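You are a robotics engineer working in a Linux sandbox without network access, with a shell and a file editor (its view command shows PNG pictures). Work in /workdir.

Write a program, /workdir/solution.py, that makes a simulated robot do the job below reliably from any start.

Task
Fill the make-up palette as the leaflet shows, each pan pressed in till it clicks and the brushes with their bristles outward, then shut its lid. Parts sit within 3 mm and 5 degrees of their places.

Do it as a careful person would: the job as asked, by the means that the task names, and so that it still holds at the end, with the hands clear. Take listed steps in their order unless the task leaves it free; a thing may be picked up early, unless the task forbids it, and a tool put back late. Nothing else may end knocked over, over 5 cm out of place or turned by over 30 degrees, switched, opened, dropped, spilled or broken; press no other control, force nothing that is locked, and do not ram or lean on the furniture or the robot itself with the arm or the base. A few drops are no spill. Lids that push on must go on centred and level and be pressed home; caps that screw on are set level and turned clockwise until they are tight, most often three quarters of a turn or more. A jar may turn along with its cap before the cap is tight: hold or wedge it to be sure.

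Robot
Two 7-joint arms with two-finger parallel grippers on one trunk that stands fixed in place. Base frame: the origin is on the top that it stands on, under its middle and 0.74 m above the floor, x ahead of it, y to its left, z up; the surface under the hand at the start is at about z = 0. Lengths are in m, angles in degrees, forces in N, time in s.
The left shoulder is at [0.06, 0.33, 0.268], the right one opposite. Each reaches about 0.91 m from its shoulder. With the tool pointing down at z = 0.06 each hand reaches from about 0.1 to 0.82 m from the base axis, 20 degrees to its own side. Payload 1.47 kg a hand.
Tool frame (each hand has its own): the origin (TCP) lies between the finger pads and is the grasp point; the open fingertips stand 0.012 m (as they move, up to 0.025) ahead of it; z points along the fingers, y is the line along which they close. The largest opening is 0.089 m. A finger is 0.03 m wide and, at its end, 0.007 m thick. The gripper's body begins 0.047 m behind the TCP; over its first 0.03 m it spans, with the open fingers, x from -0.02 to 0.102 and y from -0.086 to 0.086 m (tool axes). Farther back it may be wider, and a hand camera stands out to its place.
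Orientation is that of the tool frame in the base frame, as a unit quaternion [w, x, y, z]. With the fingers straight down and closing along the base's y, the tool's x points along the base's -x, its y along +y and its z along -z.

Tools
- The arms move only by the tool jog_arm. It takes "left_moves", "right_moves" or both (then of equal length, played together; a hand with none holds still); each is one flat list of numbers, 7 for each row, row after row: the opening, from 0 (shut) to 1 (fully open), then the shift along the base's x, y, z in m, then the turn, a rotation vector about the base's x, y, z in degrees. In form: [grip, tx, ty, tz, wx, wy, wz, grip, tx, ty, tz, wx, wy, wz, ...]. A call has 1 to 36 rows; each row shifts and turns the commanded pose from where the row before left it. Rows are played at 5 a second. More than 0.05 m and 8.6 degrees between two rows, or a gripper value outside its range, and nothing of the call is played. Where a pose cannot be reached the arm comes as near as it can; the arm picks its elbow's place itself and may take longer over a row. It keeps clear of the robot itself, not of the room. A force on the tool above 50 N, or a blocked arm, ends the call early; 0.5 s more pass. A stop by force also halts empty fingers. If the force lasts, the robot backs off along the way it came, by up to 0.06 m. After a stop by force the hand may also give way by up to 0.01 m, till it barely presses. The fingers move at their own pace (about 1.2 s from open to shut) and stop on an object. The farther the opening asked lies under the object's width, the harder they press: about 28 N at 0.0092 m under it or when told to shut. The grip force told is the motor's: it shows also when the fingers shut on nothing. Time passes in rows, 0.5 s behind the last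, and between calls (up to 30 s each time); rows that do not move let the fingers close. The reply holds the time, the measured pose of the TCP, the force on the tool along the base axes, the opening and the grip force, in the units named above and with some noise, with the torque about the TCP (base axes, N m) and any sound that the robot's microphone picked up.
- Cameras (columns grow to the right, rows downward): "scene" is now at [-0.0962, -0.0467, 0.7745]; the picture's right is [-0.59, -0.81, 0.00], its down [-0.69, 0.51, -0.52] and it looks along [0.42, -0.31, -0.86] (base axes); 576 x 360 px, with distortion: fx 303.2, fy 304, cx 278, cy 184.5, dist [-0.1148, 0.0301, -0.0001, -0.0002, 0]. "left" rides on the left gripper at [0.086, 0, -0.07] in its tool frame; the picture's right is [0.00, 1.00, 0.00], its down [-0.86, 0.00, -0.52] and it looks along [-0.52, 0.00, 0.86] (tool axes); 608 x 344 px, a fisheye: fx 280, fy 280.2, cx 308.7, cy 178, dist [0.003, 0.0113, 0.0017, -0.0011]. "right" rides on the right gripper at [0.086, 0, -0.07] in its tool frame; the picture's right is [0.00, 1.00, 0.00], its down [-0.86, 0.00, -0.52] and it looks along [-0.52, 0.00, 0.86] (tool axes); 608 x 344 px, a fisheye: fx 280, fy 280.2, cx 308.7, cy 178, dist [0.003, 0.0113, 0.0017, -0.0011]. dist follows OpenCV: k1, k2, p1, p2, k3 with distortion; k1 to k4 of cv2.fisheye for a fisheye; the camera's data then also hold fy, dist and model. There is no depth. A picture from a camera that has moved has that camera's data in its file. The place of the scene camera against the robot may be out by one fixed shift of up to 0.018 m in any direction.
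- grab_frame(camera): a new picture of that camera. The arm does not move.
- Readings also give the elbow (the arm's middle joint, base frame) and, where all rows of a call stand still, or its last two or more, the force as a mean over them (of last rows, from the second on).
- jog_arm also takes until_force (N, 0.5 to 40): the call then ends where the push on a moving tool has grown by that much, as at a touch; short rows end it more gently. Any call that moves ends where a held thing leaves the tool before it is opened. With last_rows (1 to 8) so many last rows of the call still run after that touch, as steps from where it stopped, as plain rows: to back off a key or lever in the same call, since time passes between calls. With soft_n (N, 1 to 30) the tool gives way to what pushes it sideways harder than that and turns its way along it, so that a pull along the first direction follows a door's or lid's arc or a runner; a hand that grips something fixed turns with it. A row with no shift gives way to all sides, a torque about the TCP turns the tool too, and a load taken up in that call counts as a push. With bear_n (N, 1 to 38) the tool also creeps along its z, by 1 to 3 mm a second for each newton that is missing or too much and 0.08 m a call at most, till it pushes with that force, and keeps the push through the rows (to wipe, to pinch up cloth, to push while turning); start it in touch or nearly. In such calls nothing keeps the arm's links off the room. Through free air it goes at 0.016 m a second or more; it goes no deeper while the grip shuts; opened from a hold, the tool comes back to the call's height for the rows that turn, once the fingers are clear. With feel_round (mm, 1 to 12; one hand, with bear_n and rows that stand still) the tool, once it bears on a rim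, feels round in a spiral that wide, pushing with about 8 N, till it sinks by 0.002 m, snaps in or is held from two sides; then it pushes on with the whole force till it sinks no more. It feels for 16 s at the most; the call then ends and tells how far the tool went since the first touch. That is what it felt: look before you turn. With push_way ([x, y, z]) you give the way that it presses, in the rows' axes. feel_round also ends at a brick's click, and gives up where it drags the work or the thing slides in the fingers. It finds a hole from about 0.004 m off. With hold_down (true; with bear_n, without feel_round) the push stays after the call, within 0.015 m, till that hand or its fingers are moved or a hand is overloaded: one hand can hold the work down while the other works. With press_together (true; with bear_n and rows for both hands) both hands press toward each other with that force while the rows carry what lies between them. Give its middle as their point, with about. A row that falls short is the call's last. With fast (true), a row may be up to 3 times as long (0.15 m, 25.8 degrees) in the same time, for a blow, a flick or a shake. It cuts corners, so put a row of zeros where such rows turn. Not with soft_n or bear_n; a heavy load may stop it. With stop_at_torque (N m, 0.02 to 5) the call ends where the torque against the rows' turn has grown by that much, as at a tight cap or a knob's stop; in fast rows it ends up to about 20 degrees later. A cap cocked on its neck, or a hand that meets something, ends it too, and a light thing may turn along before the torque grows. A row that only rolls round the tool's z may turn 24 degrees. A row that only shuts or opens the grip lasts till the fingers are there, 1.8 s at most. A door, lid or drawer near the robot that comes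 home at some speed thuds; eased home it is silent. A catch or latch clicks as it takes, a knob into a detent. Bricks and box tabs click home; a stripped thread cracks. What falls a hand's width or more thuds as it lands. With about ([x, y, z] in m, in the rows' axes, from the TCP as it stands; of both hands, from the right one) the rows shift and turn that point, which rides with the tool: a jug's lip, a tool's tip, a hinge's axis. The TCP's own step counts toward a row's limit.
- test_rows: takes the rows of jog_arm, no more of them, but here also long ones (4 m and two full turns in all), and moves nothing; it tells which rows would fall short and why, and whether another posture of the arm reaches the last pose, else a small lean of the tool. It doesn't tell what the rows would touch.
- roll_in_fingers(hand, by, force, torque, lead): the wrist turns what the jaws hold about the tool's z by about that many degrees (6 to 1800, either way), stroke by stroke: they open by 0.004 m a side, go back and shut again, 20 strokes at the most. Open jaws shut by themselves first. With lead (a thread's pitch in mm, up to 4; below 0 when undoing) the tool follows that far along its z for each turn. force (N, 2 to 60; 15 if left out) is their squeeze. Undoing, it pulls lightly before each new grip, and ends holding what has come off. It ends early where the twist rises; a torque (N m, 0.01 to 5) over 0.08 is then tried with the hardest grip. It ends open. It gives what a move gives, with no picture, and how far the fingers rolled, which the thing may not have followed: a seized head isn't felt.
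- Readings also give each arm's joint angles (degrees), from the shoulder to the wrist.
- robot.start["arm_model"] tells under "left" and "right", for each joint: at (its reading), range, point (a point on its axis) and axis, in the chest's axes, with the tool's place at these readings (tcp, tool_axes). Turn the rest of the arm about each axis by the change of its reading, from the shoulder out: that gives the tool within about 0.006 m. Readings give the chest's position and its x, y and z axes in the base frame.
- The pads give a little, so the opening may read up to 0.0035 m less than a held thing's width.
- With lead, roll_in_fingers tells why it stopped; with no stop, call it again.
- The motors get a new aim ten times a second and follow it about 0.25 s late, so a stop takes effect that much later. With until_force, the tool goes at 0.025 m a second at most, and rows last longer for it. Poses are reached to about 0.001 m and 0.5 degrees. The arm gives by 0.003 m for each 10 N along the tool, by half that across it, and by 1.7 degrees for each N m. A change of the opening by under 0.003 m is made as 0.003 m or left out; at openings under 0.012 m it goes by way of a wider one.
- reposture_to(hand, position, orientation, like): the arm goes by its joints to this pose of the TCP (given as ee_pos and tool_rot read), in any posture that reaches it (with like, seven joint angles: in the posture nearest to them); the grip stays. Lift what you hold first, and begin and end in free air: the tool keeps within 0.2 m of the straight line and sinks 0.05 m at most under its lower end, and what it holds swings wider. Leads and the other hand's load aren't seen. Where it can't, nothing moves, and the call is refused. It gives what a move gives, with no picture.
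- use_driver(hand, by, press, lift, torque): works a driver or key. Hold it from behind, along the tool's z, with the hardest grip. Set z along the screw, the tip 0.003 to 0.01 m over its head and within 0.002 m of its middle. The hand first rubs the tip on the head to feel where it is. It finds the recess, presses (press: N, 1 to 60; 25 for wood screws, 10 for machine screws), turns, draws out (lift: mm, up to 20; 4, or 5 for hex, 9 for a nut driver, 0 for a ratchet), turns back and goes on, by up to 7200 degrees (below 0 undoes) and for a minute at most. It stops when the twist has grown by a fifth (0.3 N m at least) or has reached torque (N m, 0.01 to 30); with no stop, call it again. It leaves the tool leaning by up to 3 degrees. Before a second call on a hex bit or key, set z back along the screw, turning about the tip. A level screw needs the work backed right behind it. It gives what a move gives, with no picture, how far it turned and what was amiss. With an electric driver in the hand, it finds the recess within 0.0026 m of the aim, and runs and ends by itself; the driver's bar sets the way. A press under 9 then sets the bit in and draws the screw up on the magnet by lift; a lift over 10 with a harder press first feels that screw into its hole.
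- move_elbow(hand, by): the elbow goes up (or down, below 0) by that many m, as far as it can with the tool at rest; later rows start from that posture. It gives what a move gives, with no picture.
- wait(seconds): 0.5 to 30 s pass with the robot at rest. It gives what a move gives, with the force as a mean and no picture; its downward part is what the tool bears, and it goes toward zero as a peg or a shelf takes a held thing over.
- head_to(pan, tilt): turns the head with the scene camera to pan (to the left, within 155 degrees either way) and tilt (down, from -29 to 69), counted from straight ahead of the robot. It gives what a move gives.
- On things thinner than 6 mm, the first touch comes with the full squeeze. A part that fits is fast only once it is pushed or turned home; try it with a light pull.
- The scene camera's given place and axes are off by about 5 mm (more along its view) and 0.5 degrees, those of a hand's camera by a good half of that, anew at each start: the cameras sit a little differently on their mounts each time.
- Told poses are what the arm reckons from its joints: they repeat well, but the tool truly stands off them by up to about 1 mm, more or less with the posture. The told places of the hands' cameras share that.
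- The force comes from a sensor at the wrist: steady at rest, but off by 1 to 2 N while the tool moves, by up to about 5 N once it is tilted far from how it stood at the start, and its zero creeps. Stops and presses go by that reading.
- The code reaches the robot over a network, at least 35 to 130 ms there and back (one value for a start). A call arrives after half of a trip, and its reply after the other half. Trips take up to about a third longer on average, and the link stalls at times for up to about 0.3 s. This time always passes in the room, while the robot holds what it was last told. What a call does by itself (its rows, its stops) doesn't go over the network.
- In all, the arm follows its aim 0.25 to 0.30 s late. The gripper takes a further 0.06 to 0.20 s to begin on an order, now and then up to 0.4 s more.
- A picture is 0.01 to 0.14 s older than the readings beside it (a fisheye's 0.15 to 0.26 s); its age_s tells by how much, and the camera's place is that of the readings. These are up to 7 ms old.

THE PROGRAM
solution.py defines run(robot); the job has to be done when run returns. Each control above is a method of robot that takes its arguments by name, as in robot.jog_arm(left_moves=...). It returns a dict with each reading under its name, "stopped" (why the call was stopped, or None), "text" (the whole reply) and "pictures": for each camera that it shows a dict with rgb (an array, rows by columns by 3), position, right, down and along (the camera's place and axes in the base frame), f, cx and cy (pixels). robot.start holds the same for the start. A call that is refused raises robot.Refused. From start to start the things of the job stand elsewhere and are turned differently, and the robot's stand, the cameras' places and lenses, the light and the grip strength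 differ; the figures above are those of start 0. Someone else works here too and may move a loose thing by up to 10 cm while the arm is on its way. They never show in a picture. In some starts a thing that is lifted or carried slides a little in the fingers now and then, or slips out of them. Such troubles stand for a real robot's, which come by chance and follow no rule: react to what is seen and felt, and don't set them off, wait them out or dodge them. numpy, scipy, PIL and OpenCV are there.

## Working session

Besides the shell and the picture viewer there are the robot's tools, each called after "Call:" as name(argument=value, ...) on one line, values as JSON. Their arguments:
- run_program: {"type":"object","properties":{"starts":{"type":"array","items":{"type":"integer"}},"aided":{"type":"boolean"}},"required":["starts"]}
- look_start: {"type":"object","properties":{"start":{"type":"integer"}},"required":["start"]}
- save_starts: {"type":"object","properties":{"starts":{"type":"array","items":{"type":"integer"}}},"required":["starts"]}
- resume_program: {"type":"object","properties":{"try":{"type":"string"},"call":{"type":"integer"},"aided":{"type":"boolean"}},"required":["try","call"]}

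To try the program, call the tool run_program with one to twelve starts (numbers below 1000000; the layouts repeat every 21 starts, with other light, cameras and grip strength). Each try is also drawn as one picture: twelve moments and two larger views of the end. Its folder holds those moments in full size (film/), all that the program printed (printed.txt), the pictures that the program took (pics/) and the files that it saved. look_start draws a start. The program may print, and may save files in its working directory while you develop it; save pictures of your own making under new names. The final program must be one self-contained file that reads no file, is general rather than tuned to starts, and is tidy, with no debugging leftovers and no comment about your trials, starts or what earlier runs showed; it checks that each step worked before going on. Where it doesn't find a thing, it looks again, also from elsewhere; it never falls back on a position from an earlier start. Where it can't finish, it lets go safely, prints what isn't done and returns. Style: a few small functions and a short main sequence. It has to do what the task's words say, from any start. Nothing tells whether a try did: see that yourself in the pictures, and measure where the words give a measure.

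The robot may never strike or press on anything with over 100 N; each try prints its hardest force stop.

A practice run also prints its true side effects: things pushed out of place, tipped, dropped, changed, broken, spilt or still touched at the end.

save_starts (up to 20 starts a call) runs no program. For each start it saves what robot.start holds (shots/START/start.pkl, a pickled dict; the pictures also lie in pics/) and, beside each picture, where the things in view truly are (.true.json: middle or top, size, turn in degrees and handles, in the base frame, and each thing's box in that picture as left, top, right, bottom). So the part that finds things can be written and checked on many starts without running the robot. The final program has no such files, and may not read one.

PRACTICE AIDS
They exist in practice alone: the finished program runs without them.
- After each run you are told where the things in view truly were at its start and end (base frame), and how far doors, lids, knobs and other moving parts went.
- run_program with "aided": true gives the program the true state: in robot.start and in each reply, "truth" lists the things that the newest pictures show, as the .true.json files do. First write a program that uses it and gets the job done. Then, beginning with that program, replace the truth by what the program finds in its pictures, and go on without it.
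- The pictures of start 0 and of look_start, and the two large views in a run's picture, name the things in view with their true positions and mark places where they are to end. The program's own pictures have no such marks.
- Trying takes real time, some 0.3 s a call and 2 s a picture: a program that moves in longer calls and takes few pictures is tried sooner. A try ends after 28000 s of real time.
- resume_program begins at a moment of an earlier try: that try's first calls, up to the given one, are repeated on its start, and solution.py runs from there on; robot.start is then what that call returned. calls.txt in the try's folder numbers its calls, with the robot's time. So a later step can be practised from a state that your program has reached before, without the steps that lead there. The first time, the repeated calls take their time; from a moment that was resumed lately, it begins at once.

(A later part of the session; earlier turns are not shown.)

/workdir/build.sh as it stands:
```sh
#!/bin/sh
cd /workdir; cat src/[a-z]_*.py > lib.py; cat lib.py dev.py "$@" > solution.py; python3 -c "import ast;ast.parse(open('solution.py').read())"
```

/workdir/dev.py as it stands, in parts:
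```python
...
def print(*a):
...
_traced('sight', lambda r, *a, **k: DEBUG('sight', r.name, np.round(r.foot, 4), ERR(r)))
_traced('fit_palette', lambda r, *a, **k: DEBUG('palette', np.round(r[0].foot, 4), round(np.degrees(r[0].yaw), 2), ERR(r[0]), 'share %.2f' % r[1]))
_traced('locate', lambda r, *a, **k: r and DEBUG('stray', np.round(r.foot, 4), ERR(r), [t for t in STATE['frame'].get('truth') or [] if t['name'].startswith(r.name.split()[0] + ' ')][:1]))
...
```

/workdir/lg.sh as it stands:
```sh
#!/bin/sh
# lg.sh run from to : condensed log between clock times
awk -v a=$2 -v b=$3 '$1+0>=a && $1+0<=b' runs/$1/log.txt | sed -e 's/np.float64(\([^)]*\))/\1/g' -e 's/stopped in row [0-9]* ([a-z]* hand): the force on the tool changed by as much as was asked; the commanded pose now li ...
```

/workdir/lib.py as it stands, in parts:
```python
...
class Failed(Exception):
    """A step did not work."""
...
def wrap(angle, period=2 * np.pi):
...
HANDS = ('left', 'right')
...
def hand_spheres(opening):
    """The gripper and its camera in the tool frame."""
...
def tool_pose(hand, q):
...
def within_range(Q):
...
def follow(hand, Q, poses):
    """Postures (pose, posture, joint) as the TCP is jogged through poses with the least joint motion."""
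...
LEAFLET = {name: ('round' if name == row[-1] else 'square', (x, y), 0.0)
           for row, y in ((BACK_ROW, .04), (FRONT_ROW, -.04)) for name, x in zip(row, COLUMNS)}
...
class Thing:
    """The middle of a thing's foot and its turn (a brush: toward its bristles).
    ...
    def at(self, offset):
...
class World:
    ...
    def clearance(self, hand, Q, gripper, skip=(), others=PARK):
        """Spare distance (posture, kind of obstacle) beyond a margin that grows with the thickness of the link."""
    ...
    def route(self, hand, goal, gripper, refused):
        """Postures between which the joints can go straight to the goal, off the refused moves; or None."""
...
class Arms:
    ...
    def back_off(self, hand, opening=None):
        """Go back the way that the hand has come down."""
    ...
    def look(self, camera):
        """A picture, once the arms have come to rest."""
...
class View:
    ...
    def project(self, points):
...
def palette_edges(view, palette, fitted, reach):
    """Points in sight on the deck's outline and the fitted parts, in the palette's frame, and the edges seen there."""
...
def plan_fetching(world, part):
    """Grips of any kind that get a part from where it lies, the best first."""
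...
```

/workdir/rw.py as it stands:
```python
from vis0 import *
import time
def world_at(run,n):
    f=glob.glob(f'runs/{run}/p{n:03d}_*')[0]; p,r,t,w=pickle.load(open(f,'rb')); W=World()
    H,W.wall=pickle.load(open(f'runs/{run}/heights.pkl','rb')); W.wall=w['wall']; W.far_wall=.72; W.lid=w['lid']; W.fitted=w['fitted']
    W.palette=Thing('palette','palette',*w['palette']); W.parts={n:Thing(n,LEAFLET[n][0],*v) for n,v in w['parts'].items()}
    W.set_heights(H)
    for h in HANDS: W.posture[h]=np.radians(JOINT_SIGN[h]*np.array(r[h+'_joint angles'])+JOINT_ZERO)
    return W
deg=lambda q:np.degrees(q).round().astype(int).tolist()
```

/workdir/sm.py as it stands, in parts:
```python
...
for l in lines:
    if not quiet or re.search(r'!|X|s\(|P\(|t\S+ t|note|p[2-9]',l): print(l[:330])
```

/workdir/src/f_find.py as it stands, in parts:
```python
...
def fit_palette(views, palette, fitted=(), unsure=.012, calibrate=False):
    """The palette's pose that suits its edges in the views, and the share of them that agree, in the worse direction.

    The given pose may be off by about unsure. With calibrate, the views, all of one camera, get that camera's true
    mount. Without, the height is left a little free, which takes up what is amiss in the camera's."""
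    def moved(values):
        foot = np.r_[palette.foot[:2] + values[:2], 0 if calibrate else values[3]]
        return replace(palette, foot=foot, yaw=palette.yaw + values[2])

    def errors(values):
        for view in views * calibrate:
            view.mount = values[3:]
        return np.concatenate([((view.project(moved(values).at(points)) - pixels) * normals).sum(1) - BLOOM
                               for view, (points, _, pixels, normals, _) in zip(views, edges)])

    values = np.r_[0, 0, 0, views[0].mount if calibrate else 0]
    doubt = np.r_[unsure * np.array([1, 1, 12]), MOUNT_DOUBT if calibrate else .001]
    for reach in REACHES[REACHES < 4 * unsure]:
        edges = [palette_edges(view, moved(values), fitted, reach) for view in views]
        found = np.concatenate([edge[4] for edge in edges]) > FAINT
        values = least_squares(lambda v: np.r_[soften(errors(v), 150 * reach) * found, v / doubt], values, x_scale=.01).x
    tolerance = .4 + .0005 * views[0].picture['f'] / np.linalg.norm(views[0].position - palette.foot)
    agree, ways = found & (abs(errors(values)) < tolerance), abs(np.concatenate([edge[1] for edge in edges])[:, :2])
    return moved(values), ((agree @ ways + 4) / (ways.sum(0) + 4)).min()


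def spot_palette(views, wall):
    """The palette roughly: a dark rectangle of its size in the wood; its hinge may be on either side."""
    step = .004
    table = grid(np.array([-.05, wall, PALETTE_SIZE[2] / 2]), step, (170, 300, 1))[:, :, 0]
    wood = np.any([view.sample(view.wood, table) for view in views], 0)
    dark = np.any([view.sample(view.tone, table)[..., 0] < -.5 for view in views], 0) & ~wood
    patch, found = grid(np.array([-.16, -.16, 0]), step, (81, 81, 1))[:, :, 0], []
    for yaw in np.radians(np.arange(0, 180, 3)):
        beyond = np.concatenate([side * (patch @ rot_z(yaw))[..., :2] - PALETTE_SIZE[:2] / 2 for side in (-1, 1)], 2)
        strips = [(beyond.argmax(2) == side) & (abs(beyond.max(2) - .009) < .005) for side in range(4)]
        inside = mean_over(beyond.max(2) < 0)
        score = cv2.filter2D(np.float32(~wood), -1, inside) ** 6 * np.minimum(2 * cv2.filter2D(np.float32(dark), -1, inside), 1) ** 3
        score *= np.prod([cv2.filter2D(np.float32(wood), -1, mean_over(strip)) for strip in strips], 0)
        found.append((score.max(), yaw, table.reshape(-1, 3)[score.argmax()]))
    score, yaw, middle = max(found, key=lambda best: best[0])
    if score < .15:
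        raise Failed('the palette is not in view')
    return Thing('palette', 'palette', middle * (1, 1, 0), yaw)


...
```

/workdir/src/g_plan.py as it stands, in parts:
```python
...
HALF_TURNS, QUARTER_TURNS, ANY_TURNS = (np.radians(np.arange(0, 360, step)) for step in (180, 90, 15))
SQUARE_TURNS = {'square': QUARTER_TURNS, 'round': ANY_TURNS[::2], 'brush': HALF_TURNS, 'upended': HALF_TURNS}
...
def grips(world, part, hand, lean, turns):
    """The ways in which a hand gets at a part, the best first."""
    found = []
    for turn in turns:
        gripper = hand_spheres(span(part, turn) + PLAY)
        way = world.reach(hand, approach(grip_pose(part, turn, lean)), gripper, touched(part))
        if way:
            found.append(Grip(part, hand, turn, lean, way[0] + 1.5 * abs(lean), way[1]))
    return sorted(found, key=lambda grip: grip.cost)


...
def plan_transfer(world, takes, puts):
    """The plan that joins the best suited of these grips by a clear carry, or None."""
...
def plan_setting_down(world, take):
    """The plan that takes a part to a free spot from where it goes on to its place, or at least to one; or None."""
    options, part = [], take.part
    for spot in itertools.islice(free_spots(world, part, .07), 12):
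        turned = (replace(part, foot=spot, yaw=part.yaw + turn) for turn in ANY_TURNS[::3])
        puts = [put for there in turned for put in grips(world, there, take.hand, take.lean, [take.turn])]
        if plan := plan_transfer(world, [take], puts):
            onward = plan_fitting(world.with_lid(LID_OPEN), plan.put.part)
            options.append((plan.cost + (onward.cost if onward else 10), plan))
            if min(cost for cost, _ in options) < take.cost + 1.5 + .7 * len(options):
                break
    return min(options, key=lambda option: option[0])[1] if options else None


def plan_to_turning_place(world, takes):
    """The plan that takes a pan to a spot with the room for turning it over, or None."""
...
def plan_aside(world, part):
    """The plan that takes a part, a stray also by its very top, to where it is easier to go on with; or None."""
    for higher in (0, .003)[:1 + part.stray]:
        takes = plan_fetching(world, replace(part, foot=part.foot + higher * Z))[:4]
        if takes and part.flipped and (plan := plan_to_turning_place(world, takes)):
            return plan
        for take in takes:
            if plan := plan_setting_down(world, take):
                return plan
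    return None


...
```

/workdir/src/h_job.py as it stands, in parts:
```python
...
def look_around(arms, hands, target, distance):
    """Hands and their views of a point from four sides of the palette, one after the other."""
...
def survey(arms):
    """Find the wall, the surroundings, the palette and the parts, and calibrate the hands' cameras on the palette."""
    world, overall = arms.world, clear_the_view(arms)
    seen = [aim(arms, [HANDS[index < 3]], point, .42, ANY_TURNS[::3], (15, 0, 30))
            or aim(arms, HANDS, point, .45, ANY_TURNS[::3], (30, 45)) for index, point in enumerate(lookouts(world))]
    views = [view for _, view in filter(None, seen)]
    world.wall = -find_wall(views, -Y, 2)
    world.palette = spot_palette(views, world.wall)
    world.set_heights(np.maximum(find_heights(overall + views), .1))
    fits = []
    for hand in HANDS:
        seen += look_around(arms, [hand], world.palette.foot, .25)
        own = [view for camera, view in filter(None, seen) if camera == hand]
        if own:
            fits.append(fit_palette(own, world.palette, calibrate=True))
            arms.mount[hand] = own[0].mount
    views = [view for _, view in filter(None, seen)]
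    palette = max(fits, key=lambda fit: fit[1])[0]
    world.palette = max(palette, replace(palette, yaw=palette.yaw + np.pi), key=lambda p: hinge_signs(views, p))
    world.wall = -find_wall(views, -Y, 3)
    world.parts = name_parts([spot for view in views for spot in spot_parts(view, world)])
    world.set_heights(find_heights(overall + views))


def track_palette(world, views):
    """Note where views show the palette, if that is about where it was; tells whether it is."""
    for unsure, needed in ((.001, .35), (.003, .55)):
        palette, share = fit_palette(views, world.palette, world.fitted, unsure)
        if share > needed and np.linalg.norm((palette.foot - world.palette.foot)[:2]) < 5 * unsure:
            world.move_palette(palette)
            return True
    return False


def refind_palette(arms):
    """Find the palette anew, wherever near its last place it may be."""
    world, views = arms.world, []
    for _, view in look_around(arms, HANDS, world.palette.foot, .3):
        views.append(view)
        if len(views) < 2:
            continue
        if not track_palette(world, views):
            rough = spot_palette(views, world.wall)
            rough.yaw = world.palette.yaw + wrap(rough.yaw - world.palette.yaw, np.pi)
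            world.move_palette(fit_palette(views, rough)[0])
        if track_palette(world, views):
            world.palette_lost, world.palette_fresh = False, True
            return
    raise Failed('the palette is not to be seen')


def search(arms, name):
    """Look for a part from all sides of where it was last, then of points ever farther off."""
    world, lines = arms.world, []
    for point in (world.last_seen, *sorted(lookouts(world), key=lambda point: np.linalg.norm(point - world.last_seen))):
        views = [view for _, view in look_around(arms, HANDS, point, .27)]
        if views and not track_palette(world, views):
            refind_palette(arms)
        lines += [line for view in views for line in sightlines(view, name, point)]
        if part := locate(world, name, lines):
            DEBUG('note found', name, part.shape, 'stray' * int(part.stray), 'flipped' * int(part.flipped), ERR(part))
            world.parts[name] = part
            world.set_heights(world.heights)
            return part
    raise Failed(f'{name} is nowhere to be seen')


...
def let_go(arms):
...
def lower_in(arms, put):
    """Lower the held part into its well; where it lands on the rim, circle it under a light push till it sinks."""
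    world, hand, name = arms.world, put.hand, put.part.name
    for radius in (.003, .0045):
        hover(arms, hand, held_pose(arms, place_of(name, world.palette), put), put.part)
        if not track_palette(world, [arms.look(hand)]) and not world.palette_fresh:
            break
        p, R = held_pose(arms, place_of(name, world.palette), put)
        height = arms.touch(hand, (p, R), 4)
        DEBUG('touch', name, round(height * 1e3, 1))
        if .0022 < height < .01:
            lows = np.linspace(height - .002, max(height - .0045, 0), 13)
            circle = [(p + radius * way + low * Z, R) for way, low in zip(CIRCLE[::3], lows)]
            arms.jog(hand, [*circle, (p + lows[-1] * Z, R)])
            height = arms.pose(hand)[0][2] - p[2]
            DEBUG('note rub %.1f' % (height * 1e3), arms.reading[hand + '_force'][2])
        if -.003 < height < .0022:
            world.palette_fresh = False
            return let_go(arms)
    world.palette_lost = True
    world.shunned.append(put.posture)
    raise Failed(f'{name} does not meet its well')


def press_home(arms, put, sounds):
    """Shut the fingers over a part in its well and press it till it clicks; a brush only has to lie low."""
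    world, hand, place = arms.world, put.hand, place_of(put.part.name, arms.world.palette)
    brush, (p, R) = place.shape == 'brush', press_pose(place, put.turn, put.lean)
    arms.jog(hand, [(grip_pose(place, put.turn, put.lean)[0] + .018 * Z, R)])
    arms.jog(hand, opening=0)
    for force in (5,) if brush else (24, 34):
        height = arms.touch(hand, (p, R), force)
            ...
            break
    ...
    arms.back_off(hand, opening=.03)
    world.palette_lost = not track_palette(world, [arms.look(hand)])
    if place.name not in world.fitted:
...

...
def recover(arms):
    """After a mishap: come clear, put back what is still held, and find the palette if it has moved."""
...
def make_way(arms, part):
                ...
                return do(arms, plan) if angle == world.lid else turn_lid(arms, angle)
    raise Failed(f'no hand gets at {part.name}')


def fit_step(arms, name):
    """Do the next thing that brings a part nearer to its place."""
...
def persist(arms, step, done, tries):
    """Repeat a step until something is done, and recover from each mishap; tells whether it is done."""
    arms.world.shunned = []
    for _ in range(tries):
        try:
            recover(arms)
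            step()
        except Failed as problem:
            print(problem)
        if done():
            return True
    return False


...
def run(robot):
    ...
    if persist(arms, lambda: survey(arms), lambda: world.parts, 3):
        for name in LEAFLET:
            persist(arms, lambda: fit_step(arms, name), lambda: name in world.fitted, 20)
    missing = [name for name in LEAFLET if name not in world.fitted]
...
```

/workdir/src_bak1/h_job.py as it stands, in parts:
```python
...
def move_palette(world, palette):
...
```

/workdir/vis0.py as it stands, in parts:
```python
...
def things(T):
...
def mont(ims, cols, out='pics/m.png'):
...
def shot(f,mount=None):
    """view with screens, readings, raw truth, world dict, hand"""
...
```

Call:
run_program(starts=[0,7,12], aided=true)

```text
start 0: the program ran to its end; ended at 957 s after 522 calls; force stops 0; side effects: none; picture: runs/032_start0/film.png
truly, at the start (base frame, m): make-up palette middle [0.279, -0.269, 0.007], turned -84.0 degrees; pink eye brush middle [0.391, -0.011, 0.005], turned -121.0 degrees; white eye brush middle [0.328, -0.606, 0.005], turned 36.0 degrees; champagne eye shadow pan middle [0.342, -0.495, 0.006], turned 13.0 degrees; gilt eye shadow pan middle [0.041, -0.136, 0.006], turned -178.0 degrees; copper eye shadow pan middle [0.161, -0.374, 0.006], turned -166.0 degrees; cocoa eye shadow pan middle [0.168, 0.064, 0.006], turned 139.0 degrees; plum eye shadow pan middle [0.283, 0.048, 0.006], turned 149.0 degrees; frost eye shadow pan middle [0.05, -0.451, 0.006], turned -108.0 degrees; slate eye shadow pan middle [0.389, -0.102, 0.006], turned 6.0 degrees; moss eye shadow pan middle [0.41, -0.532, 0.006], turned -177.0 degrees; lagoon eye shadow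 pan middle [0.22, -0.524, 0.006], turned 28.0 degrees; navy eye shadow pan middle [0.11, -0.191, 0.006], turned 138.0 degrees; petal blush pan middle [0.141, -0.597, 0.006], turned -133.0 degrees; poppy blush pan middle [0.144, -0.003, 0.006], turned -153.0 degrees; header card middle [0.401, 0.175, 0.104], turned -90.0 degrees
truly, at the end (base frame, m): make-up palette middle [0.286, -0.281, 0.007], turned -86.0 degrees; pink eye brush middle [0.391, -0.011, 0.005], turned -121.0 degrees; white eye brush middle [0.328, -0.606, 0.005], turned 36.0 degrees; champagne eye shadow pan middle [0.318, -0.181, 0.014], turned -175.0 degrees; gilt eye shadow pan middle [0.041, -0.136, 0.006], turned -178.0 degrees; copper eye shadow pan middle [0.161, -0.374, 0.006], turned -166.0 degrees; cocoa eye shadow pan middle [0.168, 0.064, 0.006], turned 139.0 degrees; plum eye shadow pan middle [0.283, 0.048, 0.006], turned 149.0 degrees; frost eye shadow pan middle [0.05, -0.451, 0.006], turned -108.0 degrees; slate eye shadow pan middle [0.241, -0.222, 0.014], turned -85.0 degrees; moss eye shadow pan middle [0.41, -0.532, 0.006], turned -177.0 degrees; lagoon eye shadow pan middle [0.22, -0.524, 0.006], turned 28.0 degrees; navy eye shadow pan middle [0.11, -0.191, 0.006], turned 138.0 degrees; petal blush pan middle [0.332, -0.369, 0.014], turned -44.0 degrees; poppy blush pan middle [0.144, -0.003, 0.006], turned -153.0 degrees; violet tester lipstick middle [0.221, 0.656, 0.043], turned -90.0 degrees
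truly, parts that move: make-up palette lid turns from 0 (shut) to 140 (open) degrees: 140 at the start, 140 to 140 on the way, 140 at the end
6 mishaps; fitted ['champagne', 'petal', 'slate']
real 1387 cpu 38 MB 296 clock 956.9 pics 79

start 7: the program ran to its end; ended at 862 s after 452 calls; force stops 0; side effects: none; picture: runs/032_start7/film.png
truly, at the start (base frame, m): make-up palette middle [0.271, -0.073, 0.007], turned -87.0 degrees; pink eye brush middle [0.384, 0.188, 0.005], turned -63.0 degrees; white eye brush middle [0.209, -0.323, 0.005], turned 112.0 degrees; champagne eye shadow pan middle [0.107, -0.109, 0.006], turned -20.0 degrees; gilt eye shadow pan middle [0.13, 0.031, 0.006], turned 131.0 degrees; copper eye shadow pan middle [0.488, -0.367, 0.006], turned 15.0 degrees; cocoa eye shadow pan middle [0.022, 0.086, 0.006], turned -27.0 degrees; plum eye shadow pan middle [0.378, 0.099, 0.006], turned 56.0 degrees; frost eye shadow pan middle [0.301, -0.267, 0.006], turned -161.0 degrees; slate eye shadow pan middle [0.157, 0.129, 0.006], turned 92.0 degrees; moss eye shadow pan middle [0.255, -0.407, 0.006], turned 145.0 degrees; lagoon eye shadow pan middle [0.366, -0.297, 0.006], turned -146.0 degrees; navy eye shadow pan middle [0.304, 0.155, 0.006], turned -28.0 degrees; petal blush pan middle [0.138, -0.175, 0.006], turned -172.0 degrees; poppy blush pan middle [0.054, 0.163, 0.006], turned -106.0 degrees; header card middle [0.401, 0.375, 0.104], turned -90.0 degrees
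truly, at the end (base frame, m): make-up palette middle [0.274, -0.075, 0.007], turned -87.0 degrees; pink eye brush middle [0.384, 0.188, 0.005], turned -63.0 degrees; white eye brush middle [0.209, -0.323, 0.005], turned 112.0 degrees; champagne eye shadow pan middle [0.309, 0.025, 0.014], turned -87.0 degrees; gilt eye shadow pan middle [0.13, 0.031, 0.006], turned 131.0 degrees; copper eye shadow pan middle [0.488, -0.367, 0.006], turned 15.0 degrees; cocoa eye shadow pan middle [0.022, 0.086, 0.006], turned -27.0 degrees; plum eye shadow pan middle [0.378, 0.099, 0.006], turned 56.0 degrees; frost eye shadow pan middle [0.301, -0.267, 0.006], turned -161.0 degrees; slate eye shadow pan middle [0.231, -0.015, 0.014], turned 93.0 degrees; moss eye shadow pan middle [0.255, -0.407, 0.006], turned 145.0 degrees; lagoon eye shadow pan middle [0.366, -0.297, 0.006], turned -146.0 degrees; navy eye shadow pan middle [0.304, 0.155, 0.006], turned -28.0 degrees; petal blush pan middle [0.319, -0.164, 0.014], turned -63.0 degrees; poppy blush pan middle [0.054, 0.163, 0.006], turned -106.0 degrees; grey tier bar middle [0.255, 0.65, 0.009], turned -90.0 degrees
truly, parts that move: make-up palette lid turns from 0 (shut) to 140 (open) degrees: 140 at the start, 140 to 140 on the way, 140 at the end
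3 mishaps; fitted ['champagne', 'petal', 'slate']
real 1275 cpu 84 MB 471 clock 861.7 pics 69

start 12: the program ran to its end; ended at 929 s after 450 calls; force stops 0; side effects: none; picture: runs/032_start12/film.png
truly, at the start (base frame, m): make-up palette middle [0.263, -0.176, 0.007], turned -90.0 degrees; pink eye brush middle [0.27, 0.049, 0.005], turned -114.0 degrees; white eye brush middle [0.224, -0.411, 0.005], turned -164.0 degrees; champagne eye shadow pan middle [0.373, -0.474, 0.006], turned -38.0 degrees; gilt eye shadow pan middle [0.099, -0.104, 0.006], turned -114.0 degrees; copper eye shadow pan middle [0.113, -0.225, 0.006], turned 9.0 degrees; cocoa eye shadow pan middle [0.157, -0.117, 0.006], turned -89.0 degrees; plum eye shadow pan middle [0.185, 0.057, 0.006], turned 15.0 degrees; frost eye shadow pan middle [0.453, -0.338, 0.006], turned 68.0 degrees; slate eye shadow pan middle [0.188, 0.0, 0.006], turned 49.0 degrees; moss eye shadow pan middle [0.164, -0.518, 0.006], turned 134.0 degrees; lagoon eye shadow pan middle [0.392, -0.363, 0.006], turned 167.0 degrees; navy eye shadow pan middle [0.197, 0.122, 0.006], turned -100.0 degrees; petal blush pan middle [0.065, -0.471, 0.006], turned -86.0 degrees; poppy blush pan middle [0.342, 0.012, 0.006], turned -18.0 degrees; leaflet middle [0.578, -0.084, 0.133], turned -94.0 degrees
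truly, at the end (base frame, m): make-up palette middle [0.265, -0.174, 0.007], turned -90.0 degrees; pink eye brush middle [0.27, 0.049, 0.005], turned -114.0 degrees; white eye brush middle [0.224, -0.411, 0.005], turned -164.0 degrees; champagne eye shadow pan middle [0.306, -0.076, 0.014], turned -180.0 degrees; gilt eye shadow pan middle [0.099, -0.104, 0.006], turned -114.0 degrees; copper eye shadow pan middle [0.113, -0.225, 0.006], turned 9.0 degrees; cocoa eye shadow pan middle [0.157, -0.117, 0.006], turned -89.0 degrees; plum eye shadow pan middle [0.185, 0.057, 0.006], turned 15.0 degrees; frost eye shadow pan middle [0.453, -0.338, 0.006], turned 68.0 degrees; slate eye shadow pan middle [0.226, -0.112, 0.014], turned -90.0 degrees; lagoon eye shadow pan middle [0.392, -0.363, 0.006], turned 167.0 degrees; navy eye shadow pan middle [0.197, 0.122, 0.006], turned -100.0 degrees; petal blush pan middle [0.519, -0.419, 0.006], turned 96.0 degrees; poppy blush pan middle [0.342, 0.012, 0.006], turned -18.0 degrees; sand tester lipstick middle [0.221, 0.808, 0.043], turned -90.0 degrees; white tier bar middle [0.189, 0.55, 0.009], turned -90.0 degrees
truly, parts that move: make-up palette lid turns from 0 (shut) to 140 (open) degrees: 140 at the start, 140 to 140 on the way, 140 at the end
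8 mishaps; fitted ['champagne', 'slate']
real 1449 cpu 234 MB 296 clock 928.6 pics 70
```

```bash
cd /workdir; sed -i 's/print(l\[:330\])/print(l[:520])/; s/elif k==.stray.: s=.*/elif k=="stray": s="T"+"".join(re.findall(r"tilt: (\\d+)",r))/' sm.py; for s in 0 7 12; do echo "== $s"; python3 sm.py 032_start$s; done
```

```text
== 0

120 champagne None None note aside champagne right 0 0.5 [ 0.24 -0.06 0. ] T0 note found champagne square flipped err [ 0.1 -0.2 0.
162 champagne turn R2.5 note tip -2.7 note tip -0.4 X T note found champagne square flipped no truth
229 champagne turn R2.5 X note tip -2.3 note tip -0.4 T0 note found champagne square err [ 0.4 -0.1 0. ] 0.3
309 champagne R0 180 0.7 P(-0. -2.3 -0.2 0.15) P(4.3 -12. -0.2 0.81) t4.9 note rub 4.8 10.3 !right arm fell short
350 champagne R0 90 0.8 P(1.5 -10.5 -0.4 0.44) t4.6 note rub 4.6 11.0 !right arm fell short
385 champagne R0 180 1.1 P(0.7 -9.5 0.2 0.68) t5.2 note rub 4.8 11.8 !right arm fell short
421 champagne L0 180 0.7 P(0.8 -9.7 0.2 0.48) t5.0 note rub 4.8 5.9 !left arm fell short
465 champagne R0 0 1.6 P(1.3 -5.7 0.1 1.00) t4.8 note rub 4.4 10.6 !right arm fell short
506 champagne L0 270 1.3 P(0.3 -5.8 0.1 0.58) t4.8 note rub 4.2 6.1 !left arm fell short
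546 champagne L0 0 1.5 t3.9 note rub 1.2 2.0 p-0.5/1
577 petal turn R2.5 note tip -3.5 note tip -0.4 T180 note found petal round flipped err [ 0.5 -1.3 0. ] 0.
651 petal turn R2.5 note tip -2.4 note tip 0.0 T0 note found petal round err [ 0.1 -1.3 0. ] 0.0
712 petal R0 120 1.1 t1.1 p-0.5/1
741 slate None None note aside slate left 0 0.6 [ 0.22 -0.08 0. ] T0 note found slate square flipped err [ 0.5 -0.1 0. ] 0
794 slate turn R2.5 note tip -3.5 note tip -0.3 T180 note found slate square flipped err [ 0.4 -0.5 0. ] -
853 slate turn R2.1 note tip -3.3 note tip -0.3 T0 note found slate square err [ 0.4 -0.8 0. ] 0.3
912 slate L0 270 0.7 t3.2 note rub 1.3 1.5 p-0.8/1 !fitted [champagne petal slate]
== 7

136 champagne None None note aside champagne left 0 0.7 [ 0.16 -0.1 0. ] T0 note found champagne square flipped err [-0.2 0.1 0. 
203 champagne turn L2.1 note tip -2.8 note tip -0.0 T180 note found champagne square flipped err [-0.2 0.2 0. 
261 champagne turn L2.0 note tip -2.2 note tip 0.1 T0 note found champagne square err [0.1 0.6 0. ] 0.0
321 champagne L0 180 0.2 t3.7 note rub 1.4 2.7 p-0.2/1
351 petal None None note aside petal left 15 1.1 [ 0.16 -0.12 0. ] !petal slipped out T0 note found petal round flipped err [ 1.1 -0.4 0. ] 0.
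407 petal None None note aside petal left 0 1.3 [ 0.16 -0.12 0. ] T0 note found petal round flipped err [ 0.5 -0.6 0. ] 0.
465 petal turn L6.0 !left noway
465 petal None None note aside petal left 0 0.3 [0.28 0.1 0. ] !petal slipped out T180 note found petal round flipped err [0.8 0.5 0. ] 0.0
522 petal None None note aside petal left 0 0.5 [0.28 0.1 0. ] T180 note found petal round flipped err [ 1. -0.9 0. ] 0.0
566 petal turn R1.7 note tip -2.8 note tip -0.3 T0 note found petal round err [ 1. -0.1 0. ] 0.0
651 petal R0 300 0.8 t3.4 note rub 1.2 3.1 p-0.7/1
692 slate turn R1.6 note tip -3.5 note tip -0.6 T note found slate square flipped no truth
759 slate turn R1.6 note tip -1.5 note tip -0.5 X T0 note found slate square err [ 0.7 -0.2 0. ] -2.0
828 slate R0 270 0.2 t1.1 p-0.6/1 !fitted [champagne petal slate]
== 12

123 champagne None None note aside champagne right 0 0.9 [ 0.52 -0.42 0. ] T0 note found champagne square flipped err [0.1 1. 0. ] 
172 champagne turn R1.7 note tip -1.8 note tip -0.3 T180 note found champagne square flipped err [0.8 0.7 0. ]
246 champagne None None note aside champagne right 0 1.5 [0.14 0.12 0. ] T note found champagne square flipped no truth
305 champagne turn R1.9 note tip -3.2 note tip -0.2 T0 note found champagne square err [-0.1 1.6 0. ] 0.0
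376 champagne R0 180 0.3 t3.3 note rub 1.2 2.6 p-0.3/1
407 petal None None note aside petal right 55 7.2 [ 0.52 -0.42 0. ] !right noway
422 petal None None note aside petal right 55 10.1 [ 0.52 -0.42 0. ] !right noway
422 petal None None note aside petal right 55 12.6 [ 0.52 -0.42 0. ] !right noway
422 petal None None note aside petal right 55 15.3 [ 0.52 -0.42 0. ] !right noway
422 petal None None note aside petal right 55 17.8 [ 0.52 -0.42 0. ] !right noway
422 petal None None note aside petal right 55 20.5 [ 0.52 -0.42 0. ] !right noway
422 petal None None note aside petal right 55 22.9 [ 0.52 -0.42 0. ] !right noway
422 petal None None note aside petal right 55 25.7 [ 0.52 -0.42 0. ] !right noway
422 petal None None note aside petal right 55 28.1 [ 0.52 -0.42 0. ] T0 note found petal round flipped err [ 1. -0.1 0. ] -0.
506 petal None None note aside petal right 0 0.4 [ 0.46 -0.44 0. ] T0 note found petal round flipped err [ 0.8 -0. 0. ] 0.0
554 petal None None note aside petal right 0 0.5 [ 0.52 -0.42 0. ] T0 note found petal round flipped err [1.2 0.1 0. ] 0.0
593 petal turn R2.0 note tip -3.5 note tip 0.0
635 slate None None note aside slate right 0 0.9 [ 0.52 -0.42 0. ] T0 note found slate square stray flipped err [ 1.4 0.1 -
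686 slate None None note aside slate right 0 1.6 [0.14 0.12 0. ] T0 note found slate square flipped err [0.4 1.1 0. ] 0.0
747 slate turn R1.8 note tip -1.6 note tip -0.1 T180 note found slate square flipped err [0.1 0.7 0. ] 0.0
816 slate turn R1.7 note tip -2.6 note tip -0.1 T0 note found slate square err [0.4 0.7 0. ] 0.0
884 slate R15 90 1.1 t3.7 note rub 1.1 -0.5 p-0.7/1 !fitted [champagne slate]
```

```bash
cd /workdir && ./lg.sh 032_start0 309 400 150 | grep -v " hop \| jog "; grep " palette \[" runs/032_start0/log.txt | head -14 | cut -c1-120
```

```text
 309.9 look 32 aim left
 309.9 palette [ 2.798e-01 -2.700e-01 -2.000e-04] 275.92 err [ 0.8 -1. -0.2] -0.1 share 0.93
 309.9 stray [ 0.2404 -0.0631 0. ] err [ 0.4 -0.1 0. ] 0.3 [{'name': 'champagne eye shadow pan', 'centre': [0.24, -0.063, 0.006], 'size': [0.03, 0.03,
 309.9 note found champagne square err [ 0.4 -0.1 0. ] 0.3
 309.9 plan champagne ('right', 0, 180) 0.7
 322.1 look 33 sight right
 322.1 sight champagne [ 0.2412 -0.0641 0. ] err [ 1.2 -1.1 0. ] 0.2
 331.6 look 34 lower_in right
 331.6 palette [ 0.279 -0.2713 0.0008] 275.85 err [-0. -2.3 0.8] -0.2 share 0.15
 331.6 palette [ 0.2833 -0.281 0.0043] 275.84 err [ 4.3 -12. 4.3] -0.2 share 0.81
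 334.7 touch champagne 4.9
 337.9 note rub 4.8 10.3
 338.7 PRINT the right arm fell short
 350.0 look 35 sight right
 350.0 sight champagne [ 0.2417 -0.0638 0. ] err [ 0.7 -0.8 0. ] 0.3
 350.0 plan champagne ('right', 0, 90) 0.8
 358.2 look 36 sight right
 358.2 sight champagne [ 0.241 -0.064 0. ] err [ 0. -1. 0.] 0.5
 367.7 look 37 lower_in right
 367.7 palette [ 0.2815 -0.2805 0.0005] 275.63 err [ 1.5 -10.5 0.5] -0.4 share 0.44
 370.2 touch champagne 4.6
 373.4 note rub 4.6 11.0
 374.2 PRINT the right arm fell short
 385.8 look 38 sight right
 385.8 sight champagne [ 0.2419 -0.0634 0. ] err [ 0.9 -0.4 0. ] -0.3
 385.8 plan champagne ('right', 0, 180) 1.1
 394.5 look 39 sight right
 394.5 sight champagne [ 0.2423 -0.0636 0. ] err [ 1.3 -0.6 0. ] -0.2
  90.1 palette [ 0.2791 -0.2697  0.    ] 95.87 err [ 0.1 -0.7  0. ] 179.9 share 0.91
 120.9 palette [ 0.2791 -0.2702  0.    ] 95.82 err [ 0.1 -1.2  0. ] 179.8 share 0.85
 162.8 palette [ 0.2796 -0.2709 -0.0006] 275.85 err [ 0.6 -1.9 -0.6] -0.2 share 0.87
 229.5 palette [ 0.2797 -0.2698 -0.0003] 275.9 no truth share 0.89
 309.9 palette [ 2.798e-01 -2.700e-01 -2.000e-04] 275.92 err [ 0.8 -1.  -0.2] -0.1 share 0.93
 331.6 palette [ 0.279  -0.2713  0.0008] 275.85 err [-0.  -2.3  0.8] -0.2 share 0.15
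 331.6 palette [ 0.2833 -0.281   0.0043] 275.84 err [  4.3 -12.    4.3] -0.2 share 0.81
 367.7 palette [ 0.2815 -0.2805  0.0005] 275.63 err [  1.5 -10.5   0.5] -0.4 share 0.44
 404.0 palette [ 0.2827 -0.2795  0.0008] 275.17 err [ 0.7 -9.5  0.8] 0.2 share 0.68
 447.9 palette [ 0.2838 -0.2797  0.0006] 275.18 err [ 0.8 -9.7  0.6] 0.2 share 0.48
 489.6 palette [ 0.2833 -0.2797  0.0006] 275.15 err [ 1.3 -5.7  0.6] 0.1 share 1.00
 528.6 palette [ 0.2833 -0.2798 -0.    ] 275.1 err [ 0.3 -5.8 -0. ] 0.1 share 0.58
 562.0 palette [ 0.2839 -0.2797  0.0005] 275.08 err [ 0.9 -0.7  0.5] 0.1 share 0.98
 577.8 palette [ 0.2846 -0.2803  0.0004] 274.84 err [0.6 0.7 0.4] -0.2 share 0.77
```

```bash
cd /workdir && cat > ovq.py <<'EOF'
# overlay of true (green) palette outline + edges used, for look pkl files:  ovq.py out files...
from vis0 import *
import sys
ims=[]
for f in sys.argv[2:]:
    v,r,t,w,h=shot(f); v.screens=list(w['screens']); im=cv2.resize(np.uint8(np.clip(v.picture['rgb']*1.4,0,255))[...,::-1],None,fx=1.5,fy=1.5); T=things(t)
    for pal,c in ((T.get('palette'),(0,255,0)),(Thing('palette','palette',*w['palette']),(0,0,255))):
        if pal is None: continue
        pts,out,px,n,con=palette_edges(v,pal,w['fitted'],.003)
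        for p in v.project(pal.at(pts)): cv2.circle(im,tuple(int(x) for x in p*1.5+.25),1,c,-1)
    ims.append(im)
mont(ims,2,sys.argv[1])
EOF
python3 ovq.py pics/m.png runs/032_start0/p034* runs/032_start0/p037* runs/032_start0/p040* runs/032_start0/p049*; ls runs/032_start0/p0[345]*lower*
```

```text
runs/032_start0/p034_lower_in_right.pkl
runs/032_start0/p037_lower_in_right.pkl
runs/032_start0/p040_lower_in_right.pkl
runs/032_start0/p043_lower_in_left.pkl
runs/032_start0/p046_lower_in_right.pkl
runs/032_start0/p049_lower_in_left.pkl
runs/032_start0/p052_lower_in_left.pkl
```

View /workdir/pics/m.png

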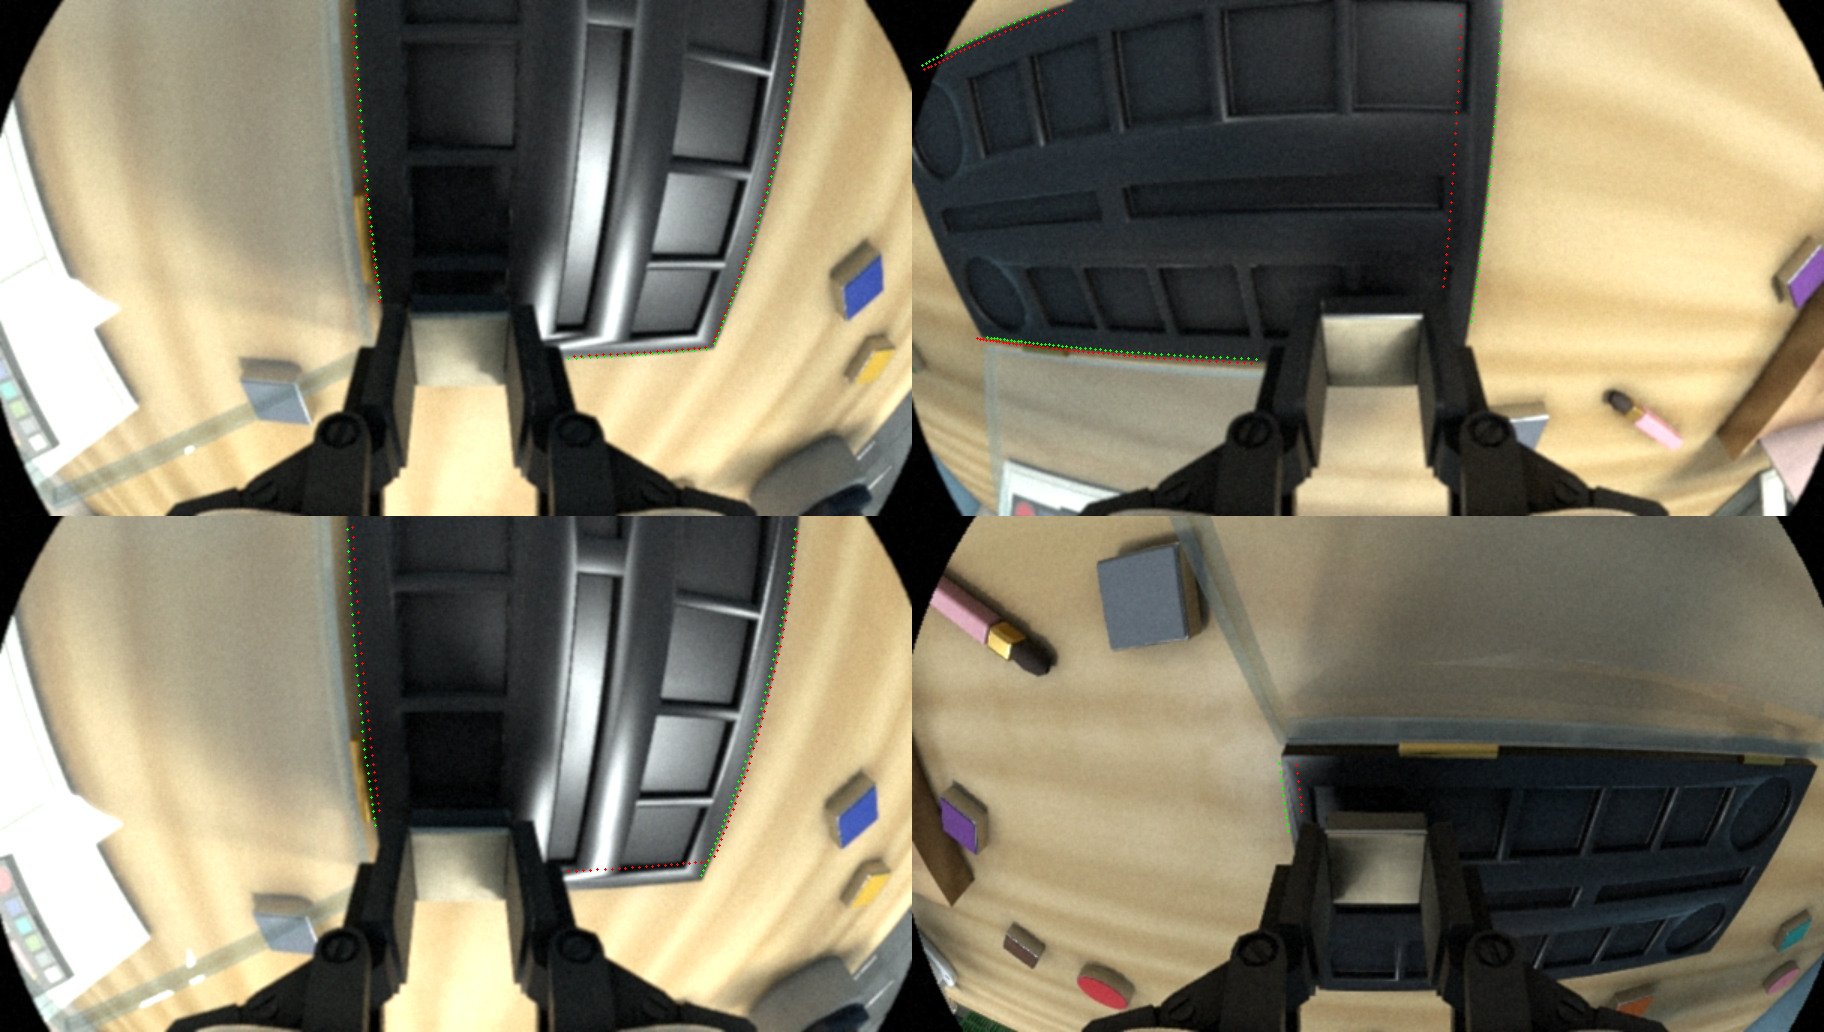

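```bash
cd /workdir && python3 - <<'EOF'
def sub(f, a, b, n=1):
    s = open(f).read(); assert s.count(a) >= 1, (f, a); open(f, 'w').write(s.replace(a, b) if n == 0 else s.replace(a, b, n))
sub('src/f_find.py', '''"""The palette's pose that suits its edges in the views, and the share of them that agree, in the worse direction.''',
 '''"""The palette's pose that suits its edges in the views; the share that agree in the worse direction, and in all.''')
sub('src/f_find.py', '''    return moved(values), ((agree @ ways + 4) / (ways.sum(0) + 4)).min()''',
 '''    return moved(values), ((agree @ ways + 4) / (ways.sum(0) + 4)).min(), (agree.sum() + 4) / (len(agree) + 4)''')
f='src/h_job.py'
s=open(f).read()
a,b=s.index('def track_palette'),s.index('def search(')
s=s[:a]+'''def track_palette(world, views, unsure=.001, needed=.35):
    """Note where views show the palette near its last place; tells whether they do, and whether they partly do."""
    palette, worst, overall = fit_palette(views, world.palette, world.fitted, unsure)
    near = np.linalg.norm((palette.foot - world.palette.foot)[:2]) < 4 * unsure
    if near and worst > needed:
        world.move_palette(palette)
    return near and worst > needed, near and overall > needed


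def refind_palette(arms):
    """Find the palette anew, wherever near its last place it may be."""
    world, views = arms.world, []
    for _, view in look_around(arms, HANDS, world.palette.foot, .3):
        views.append(view)
        if len(views) < 2:
            continue
        if not track_palette(world, views, .003, .55)[0] and (rough := spot_palette(views, world.wall)):
            rough.yaw = world.palette.yaw + wrap(rough.yaw - world.palette.yaw, np.pi)
            world.move_palette(fit_palette(views, rough)[0])
        if track_palette(world, views, .002, .55)[0]:
            world.palette_lost, world.palette_fresh = False, True
            return
    raise Failed('the palette is not to be seen')


'''+s[b:]
s=s.replace("if views and not track_palette(world, views):","if views and not track_palette(world, views)[0]:")
s=s.replace("if not track_palette(world, [arms.look(hand)]) and not world.palette_fresh:","if not any(track_palette(world, [arms.look(hand)])) and not world.palette_fresh:")
s=s.replace("world.palette_lost = not track_palette(world, [arms.look(hand)])","world.palette_lost = not track_palette(world, [arms.look(hand)])[0]")
s=s.replace('''    for radius in (.003, .0045):
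        hover''','''    for radius in (.003, .0045):
        hover''')
s=s.replace('''            world.palette_fresh = False
            return let_go(arms)
    world.palette_lost = True
''','''            world.palette_fresh = False
            return let_go(arms)
        arms.back_off(hand)
    world.palette_lost = True
''')
s=s.replace('''    world.palette = spot_palette(views, world.wall)
''','''    world.palette = spot_palette(views, world.wall)
    if world.palette is None:
        raise Failed('the palette is not in view')
''')
open(f,'w').write(s)
sub('src/f_find.py','''    if score < .15:
        raise Failed('the palette is not in view')
    return Thing('palette', 'palette', middle * (1, 1, 0), yaw)''','''    return Thing('palette', 'palette', middle * (1, 1, 0), yaw) if score > .15 else None''')
sub('src/f_find.py','its hinge may be on either side."""','its hinge may be on either side. Or None."""')
sub('dev.py',"'share %.2f' % r[1]","'all %.2f' % r[2], 'share %.2f' % r[1]")
EOF
./build.sh; ./lg.sh 032_start12 400 470 150 | grep -v "plan\|aside\|PRINT" | head -24;  ls runs/032_start12/p03[5-9]* runs/032_start12/p04[0-3]*
```

```text
 400.8 jog right 0 0 {} p [0.3036, -0.078, 0.0569] off F [0.2, 0.3, -0.1] w 0.0 
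 404.5 jog right 3 None {'step': 0.002, uf: 24} p [0.3049, -0.0762, 0.0443] off [ 3.9 4. 20.9] F [-0.2, -0.2, 1.1] w 0.0 {'stopped': "FSTOP", 'heard':
 404.5 press champagne -0.3 1
 405.9 jog right 4 0.03 {} p [0.3044, -0.0775, 0.1133] off [-0.3 -0.1 -0.1] F [0.2, 0.7, -0.3] w 0.03 
 407.1 look 39 press_home right
 407.1 palette [ 0.2651 -0.1748 0.0009] 269.83 err [0.1 0.2 0.9] -0.2 share 0.82
 422.1 jog right 0 0.05 {} p [0.3043, -0.0773, 0.1129] off F [0.0, 0.6, -0.2] w 0.05 
 453.4 hop right [56, -6, -4, 36, 21, 19, 117] [0.35 0.046 0.164] dev 5 T 31.3 True w 0.05 
 455.9 hop right [44, -3, 0, 28, 99, -42, 44] [ 0.442 -0.269 0.178] dev 1 T 2.5 True w 0.05 
 458.0 hop right [-2, 37, -27, 45, 169, -61, -21] [ 0.123 -0.47 0.082] dev 3 T 2.1 True w 0.05 
 461.9 jog right 5 None {uf: 6} p [0.0738, -0.4704, 0.0319] off [-0.2 0.1 -0.5] F [-0.1, 0.5, -0.3] w 0.05 
 463.8 jog right 0 0 {} p [0.0739, -0.4704, 0.032] off F [-0.2, 0.4, -0.1] w 0.0415 
 469.6 jog right 25 None {} p [0.4977, -0.4064, 0.0589] off [-0.4 1. 0.1] F [-0.1, 0.4, -0.1] w 0.0415 
runs/032_start12/p035_aim_right.pkl
runs/032_start12/p036_aim_right.pkl
runs/032_start12/p037_sight_right.pkl
runs/032_start12/p038_lower_in_right.pkl
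runs/032_start12/p039_press_home_right.pkl
runs/032_start12/p040_aim_right.pkl
runs/032_start12/p041_aim_right.pkl
runs/032_start12/p042_aim_right.pkl
runs/032_start12/p043_aim_right.pkl
```

```bash
cd /workdir && cat > t68.py <<'EOF'
from rw import *
import lib
w=world_at('032_start12',39); part=w.parts['petal']
takes=plan_fetching(w,part); print([(g.hand,round(np.degrees(g.lean)),round(np.degrees(g.turn)),round(g.cost,1),deg(g.posture)) for g in takes])
g=hand_spheres(.05)
for goal in (np.radians([-2,37,-27,45,169,-61,-21]),takes[0].posture):
    print(deg(goal),(w.clearance('right',goal[None],g,(),w.posture)*1e3).round())
    p,R=tool_pose('right',goal)
    for d,nm in ((Z,'up'),(-R[:,2],'back')):
        T=follow('right',goal[None],[(p+u*d,R) for u in np.arange(.03,.25,.03)])[:,0]
        print(nm,(w.clearance('right',T,g,(),w.posture).min(1)*1e3).round(),within_range(T*.98)*1)
    r=[]
    for k in range(4):
        t=time.time(); x=w.route('right',goal,g,[]); r.append((x is not None and len(x),round(time.time()-t)))
    print(r)
EOF
python3 t68.py
```

```text
[('right', 65, 180, np.float64(3.0), [45, 31, -65, 29, -2, 75, 148]), ('right', 65, 180, np.float64(3.0), [45, 31, -65, 29, -2, 75, 148]), ('right', 55, 180, np.float64(3.3), [69, 29, -92, 21, 0, 71, 143]), ('right', 55, 180, np.float64(3.3), [69, 29, -92, 21, 0, 71, 143]), ('right', 45, 180, np.float64(3.7), [76, 85, -91, 18, 43, 90, 96]), ('right', 45, 180, np.float64(3.7), [76, 85, -91, 18, 43, 90, 96]), ('right', 65, 0, np.float64(4.3), [131, 34, 69, 27, 0, 74, -145]), ('right', 65, 0, np.float64(4.3), [131, 34, 69, 27, 0, 74, -145]), ('right', 0, 30, np.float64(5.7), [-11, -48, -49, 12, 138, -57, 127]), ('right', 0, 30, np.float64(5.7), [-11, -48, -49, 12, 138, -57, 127]), ('right', 0, 225, np.float64(5.8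), [-11, -48, -49, 12, 138, -57, -68]), ('right', 0, 210, np.float64(5.8), [-11, -48, -49, 12, 138, -57, -53]), ('right', 15, 0, np.float64(8.6), [-26, 53, -118, 12, -128, -74, -12]), ('right', 15, 0, np.float64(8.6), [-26, 53, -118, 12, -128, -74, -12]), ('right', -15, 180, np.float64(8.9), [-26, 53, -118, 12, -128, -74, 168]), ('right', -15, 180, np.float64(8.9), [-26, 53, -118, 12, -128, -74, 168])]
[-2, 37, -27, 45, 169, -61, -21] [[ -1.  56. 154.  50.  28.]]
up [-1. -1. -0.  0.  1.  1.  1.  1.] [1 1 1 1 1 1 0 0]
back [-1. -2. -2. -2. -3. -4. -4. -5.] [1 1 1 1 1 1 0 0]
[(False, 5), (False, 5), (False, 5), (False, 5)]
[45, 31, -65, 29, -2, 75, 148] [[ 29.  45. 182.  45.  35.]]
up [29. 30. 29. 29. 29. 29. 29. 29.] [1 1 1 1 1 1 1 1]
back [30. 30. 30. 30. 30. 30. 30. 30.] [1 1 1 1 1 1 1 1]
[(3, 0), (3, 0), (3, 0), (3, 0)]
```

```bash
cd /workdir && python3 - <<'EOF'
def sub(f, a, b, n=1):
    s = open(f).read(); assert s.count(a) >= 1, (f, a); open(f, 'w').write(s.replace(a, b) if n == 0 else s.replace(a, b, n))
f='src/g_plan.py'
sub(f,'''    found = []
    for turns in (SQUARE_TURNS[part.shape], ANY_TURNS)[:1 + (part.shape != 'brush')]:
''','''    found, square = [], SQUARE_TURNS[part.shape]
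    for turns in (square, np.setdiff1d(ANY_TURNS, square))[:1 + (part.shape != 'brush')]:
''')
sub(f,'''            if plan := plan_transfer(world, [take], puts):
                return plan
    return None


def plan_aside''','''            if (plan := plan_transfer(world, [take], puts)) and plan.cost < 4.5:
                return plan
    return None


def plan_aside''')
sub(f,'''    for higher in (0, .003)[:1 + part.stray]:
        takes = plan_fetching(world, replace(part, foot=part.foot + higher * Z))[:4]
        if takes and part.flipped and (plan := plan_to_turning_place(world, takes)):
            return plan
        for take in takes:
            if plan := plan_setting_down(world, take):
                return plan
    return None
''','''    plans = []
    for higher in (0, .003)[:1 + part.stray]:
        takes = plan_fetching(world, replace(part, foot=part.foot + higher * Z))[:4]
        if takes and part.flipped and (plan := plan_to_turning_place(world, takes)):
            return plan
        for plan in filter(None, (plan_setting_down(world, take) for take in takes)):
            if plan.cost < 4.5:
                return plan
            plans.append(plan)
    return min((plan for plan in plans if plan.cost < 8), key=lambda plan: plan.cost, default=None)
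''')
f='src/h_job.py'
sub(f,'''    raise Failed(f'no hand gets at {part.name}')
''','''    world.shunned = []
    raise Failed(f'no hand gets at {part.name}')
''')
sub(f,'''    for _ in range(tries):
        try:
            recover(arms)
            step()
        except Failed as problem:
            print(problem)
        if done():
            return True
    return False
''','''    for _ in range(tries):
        try:
            recover(arms)
            if done():
                break
            step()
        except Failed as problem:
            print(problem)
    return bool(done())
''')
sub(f,'''        for name in LEAFLET:
            persist(arms, lambda: fit_step(arms, name), lambda: name in world.fitted, 20)''','''        for name in [*LEAFLET] * 2:
            persist(arms, lambda: fit_step(arms, name), lambda: name in world.fitted, 16)''')
EOF
./build.sh; sed -n '/^def persist/,$p' src/h_job.py
```

```text
def persist(arms, step, done, tries):
    """Repeat a step until something is done, and recover from each mishap; tells whether it is done."""
    arms.world.shunned = []
    for _ in range(tries):
        try:
            recover(arms)
            if done():
                break
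            step()
        except Failed as problem:
            print(problem)
    return bool(done())


def withdraw(arms):
    for hand in HANDS:
        arms.park(hand)


def run(robot):
    world = World()
    arms = Arms(robot, world)
    if persist(arms, lambda: survey(arms), lambda: world.parts, 3):
        for name in [*LEAFLET] * 2:
            persist(arms, lambda: fit_step(arms, name), lambda: name in world.fitted, 16)
    missing = [name for name in LEAFLET if name not in world.fitted]
    shut = not missing and persist(arms, lambda: shut_lid(arms), lambda: world.lid == 0, 4)
    world.palette_lost = False
    persist(arms, lambda: withdraw(arms), lambda: all(arms.parked(hand) for hand in HANDS), 3)
    print('The palette is filled and shut.' if shut else f'Not done: {", ".join([*missing, "shutting the lid"])}.')
```

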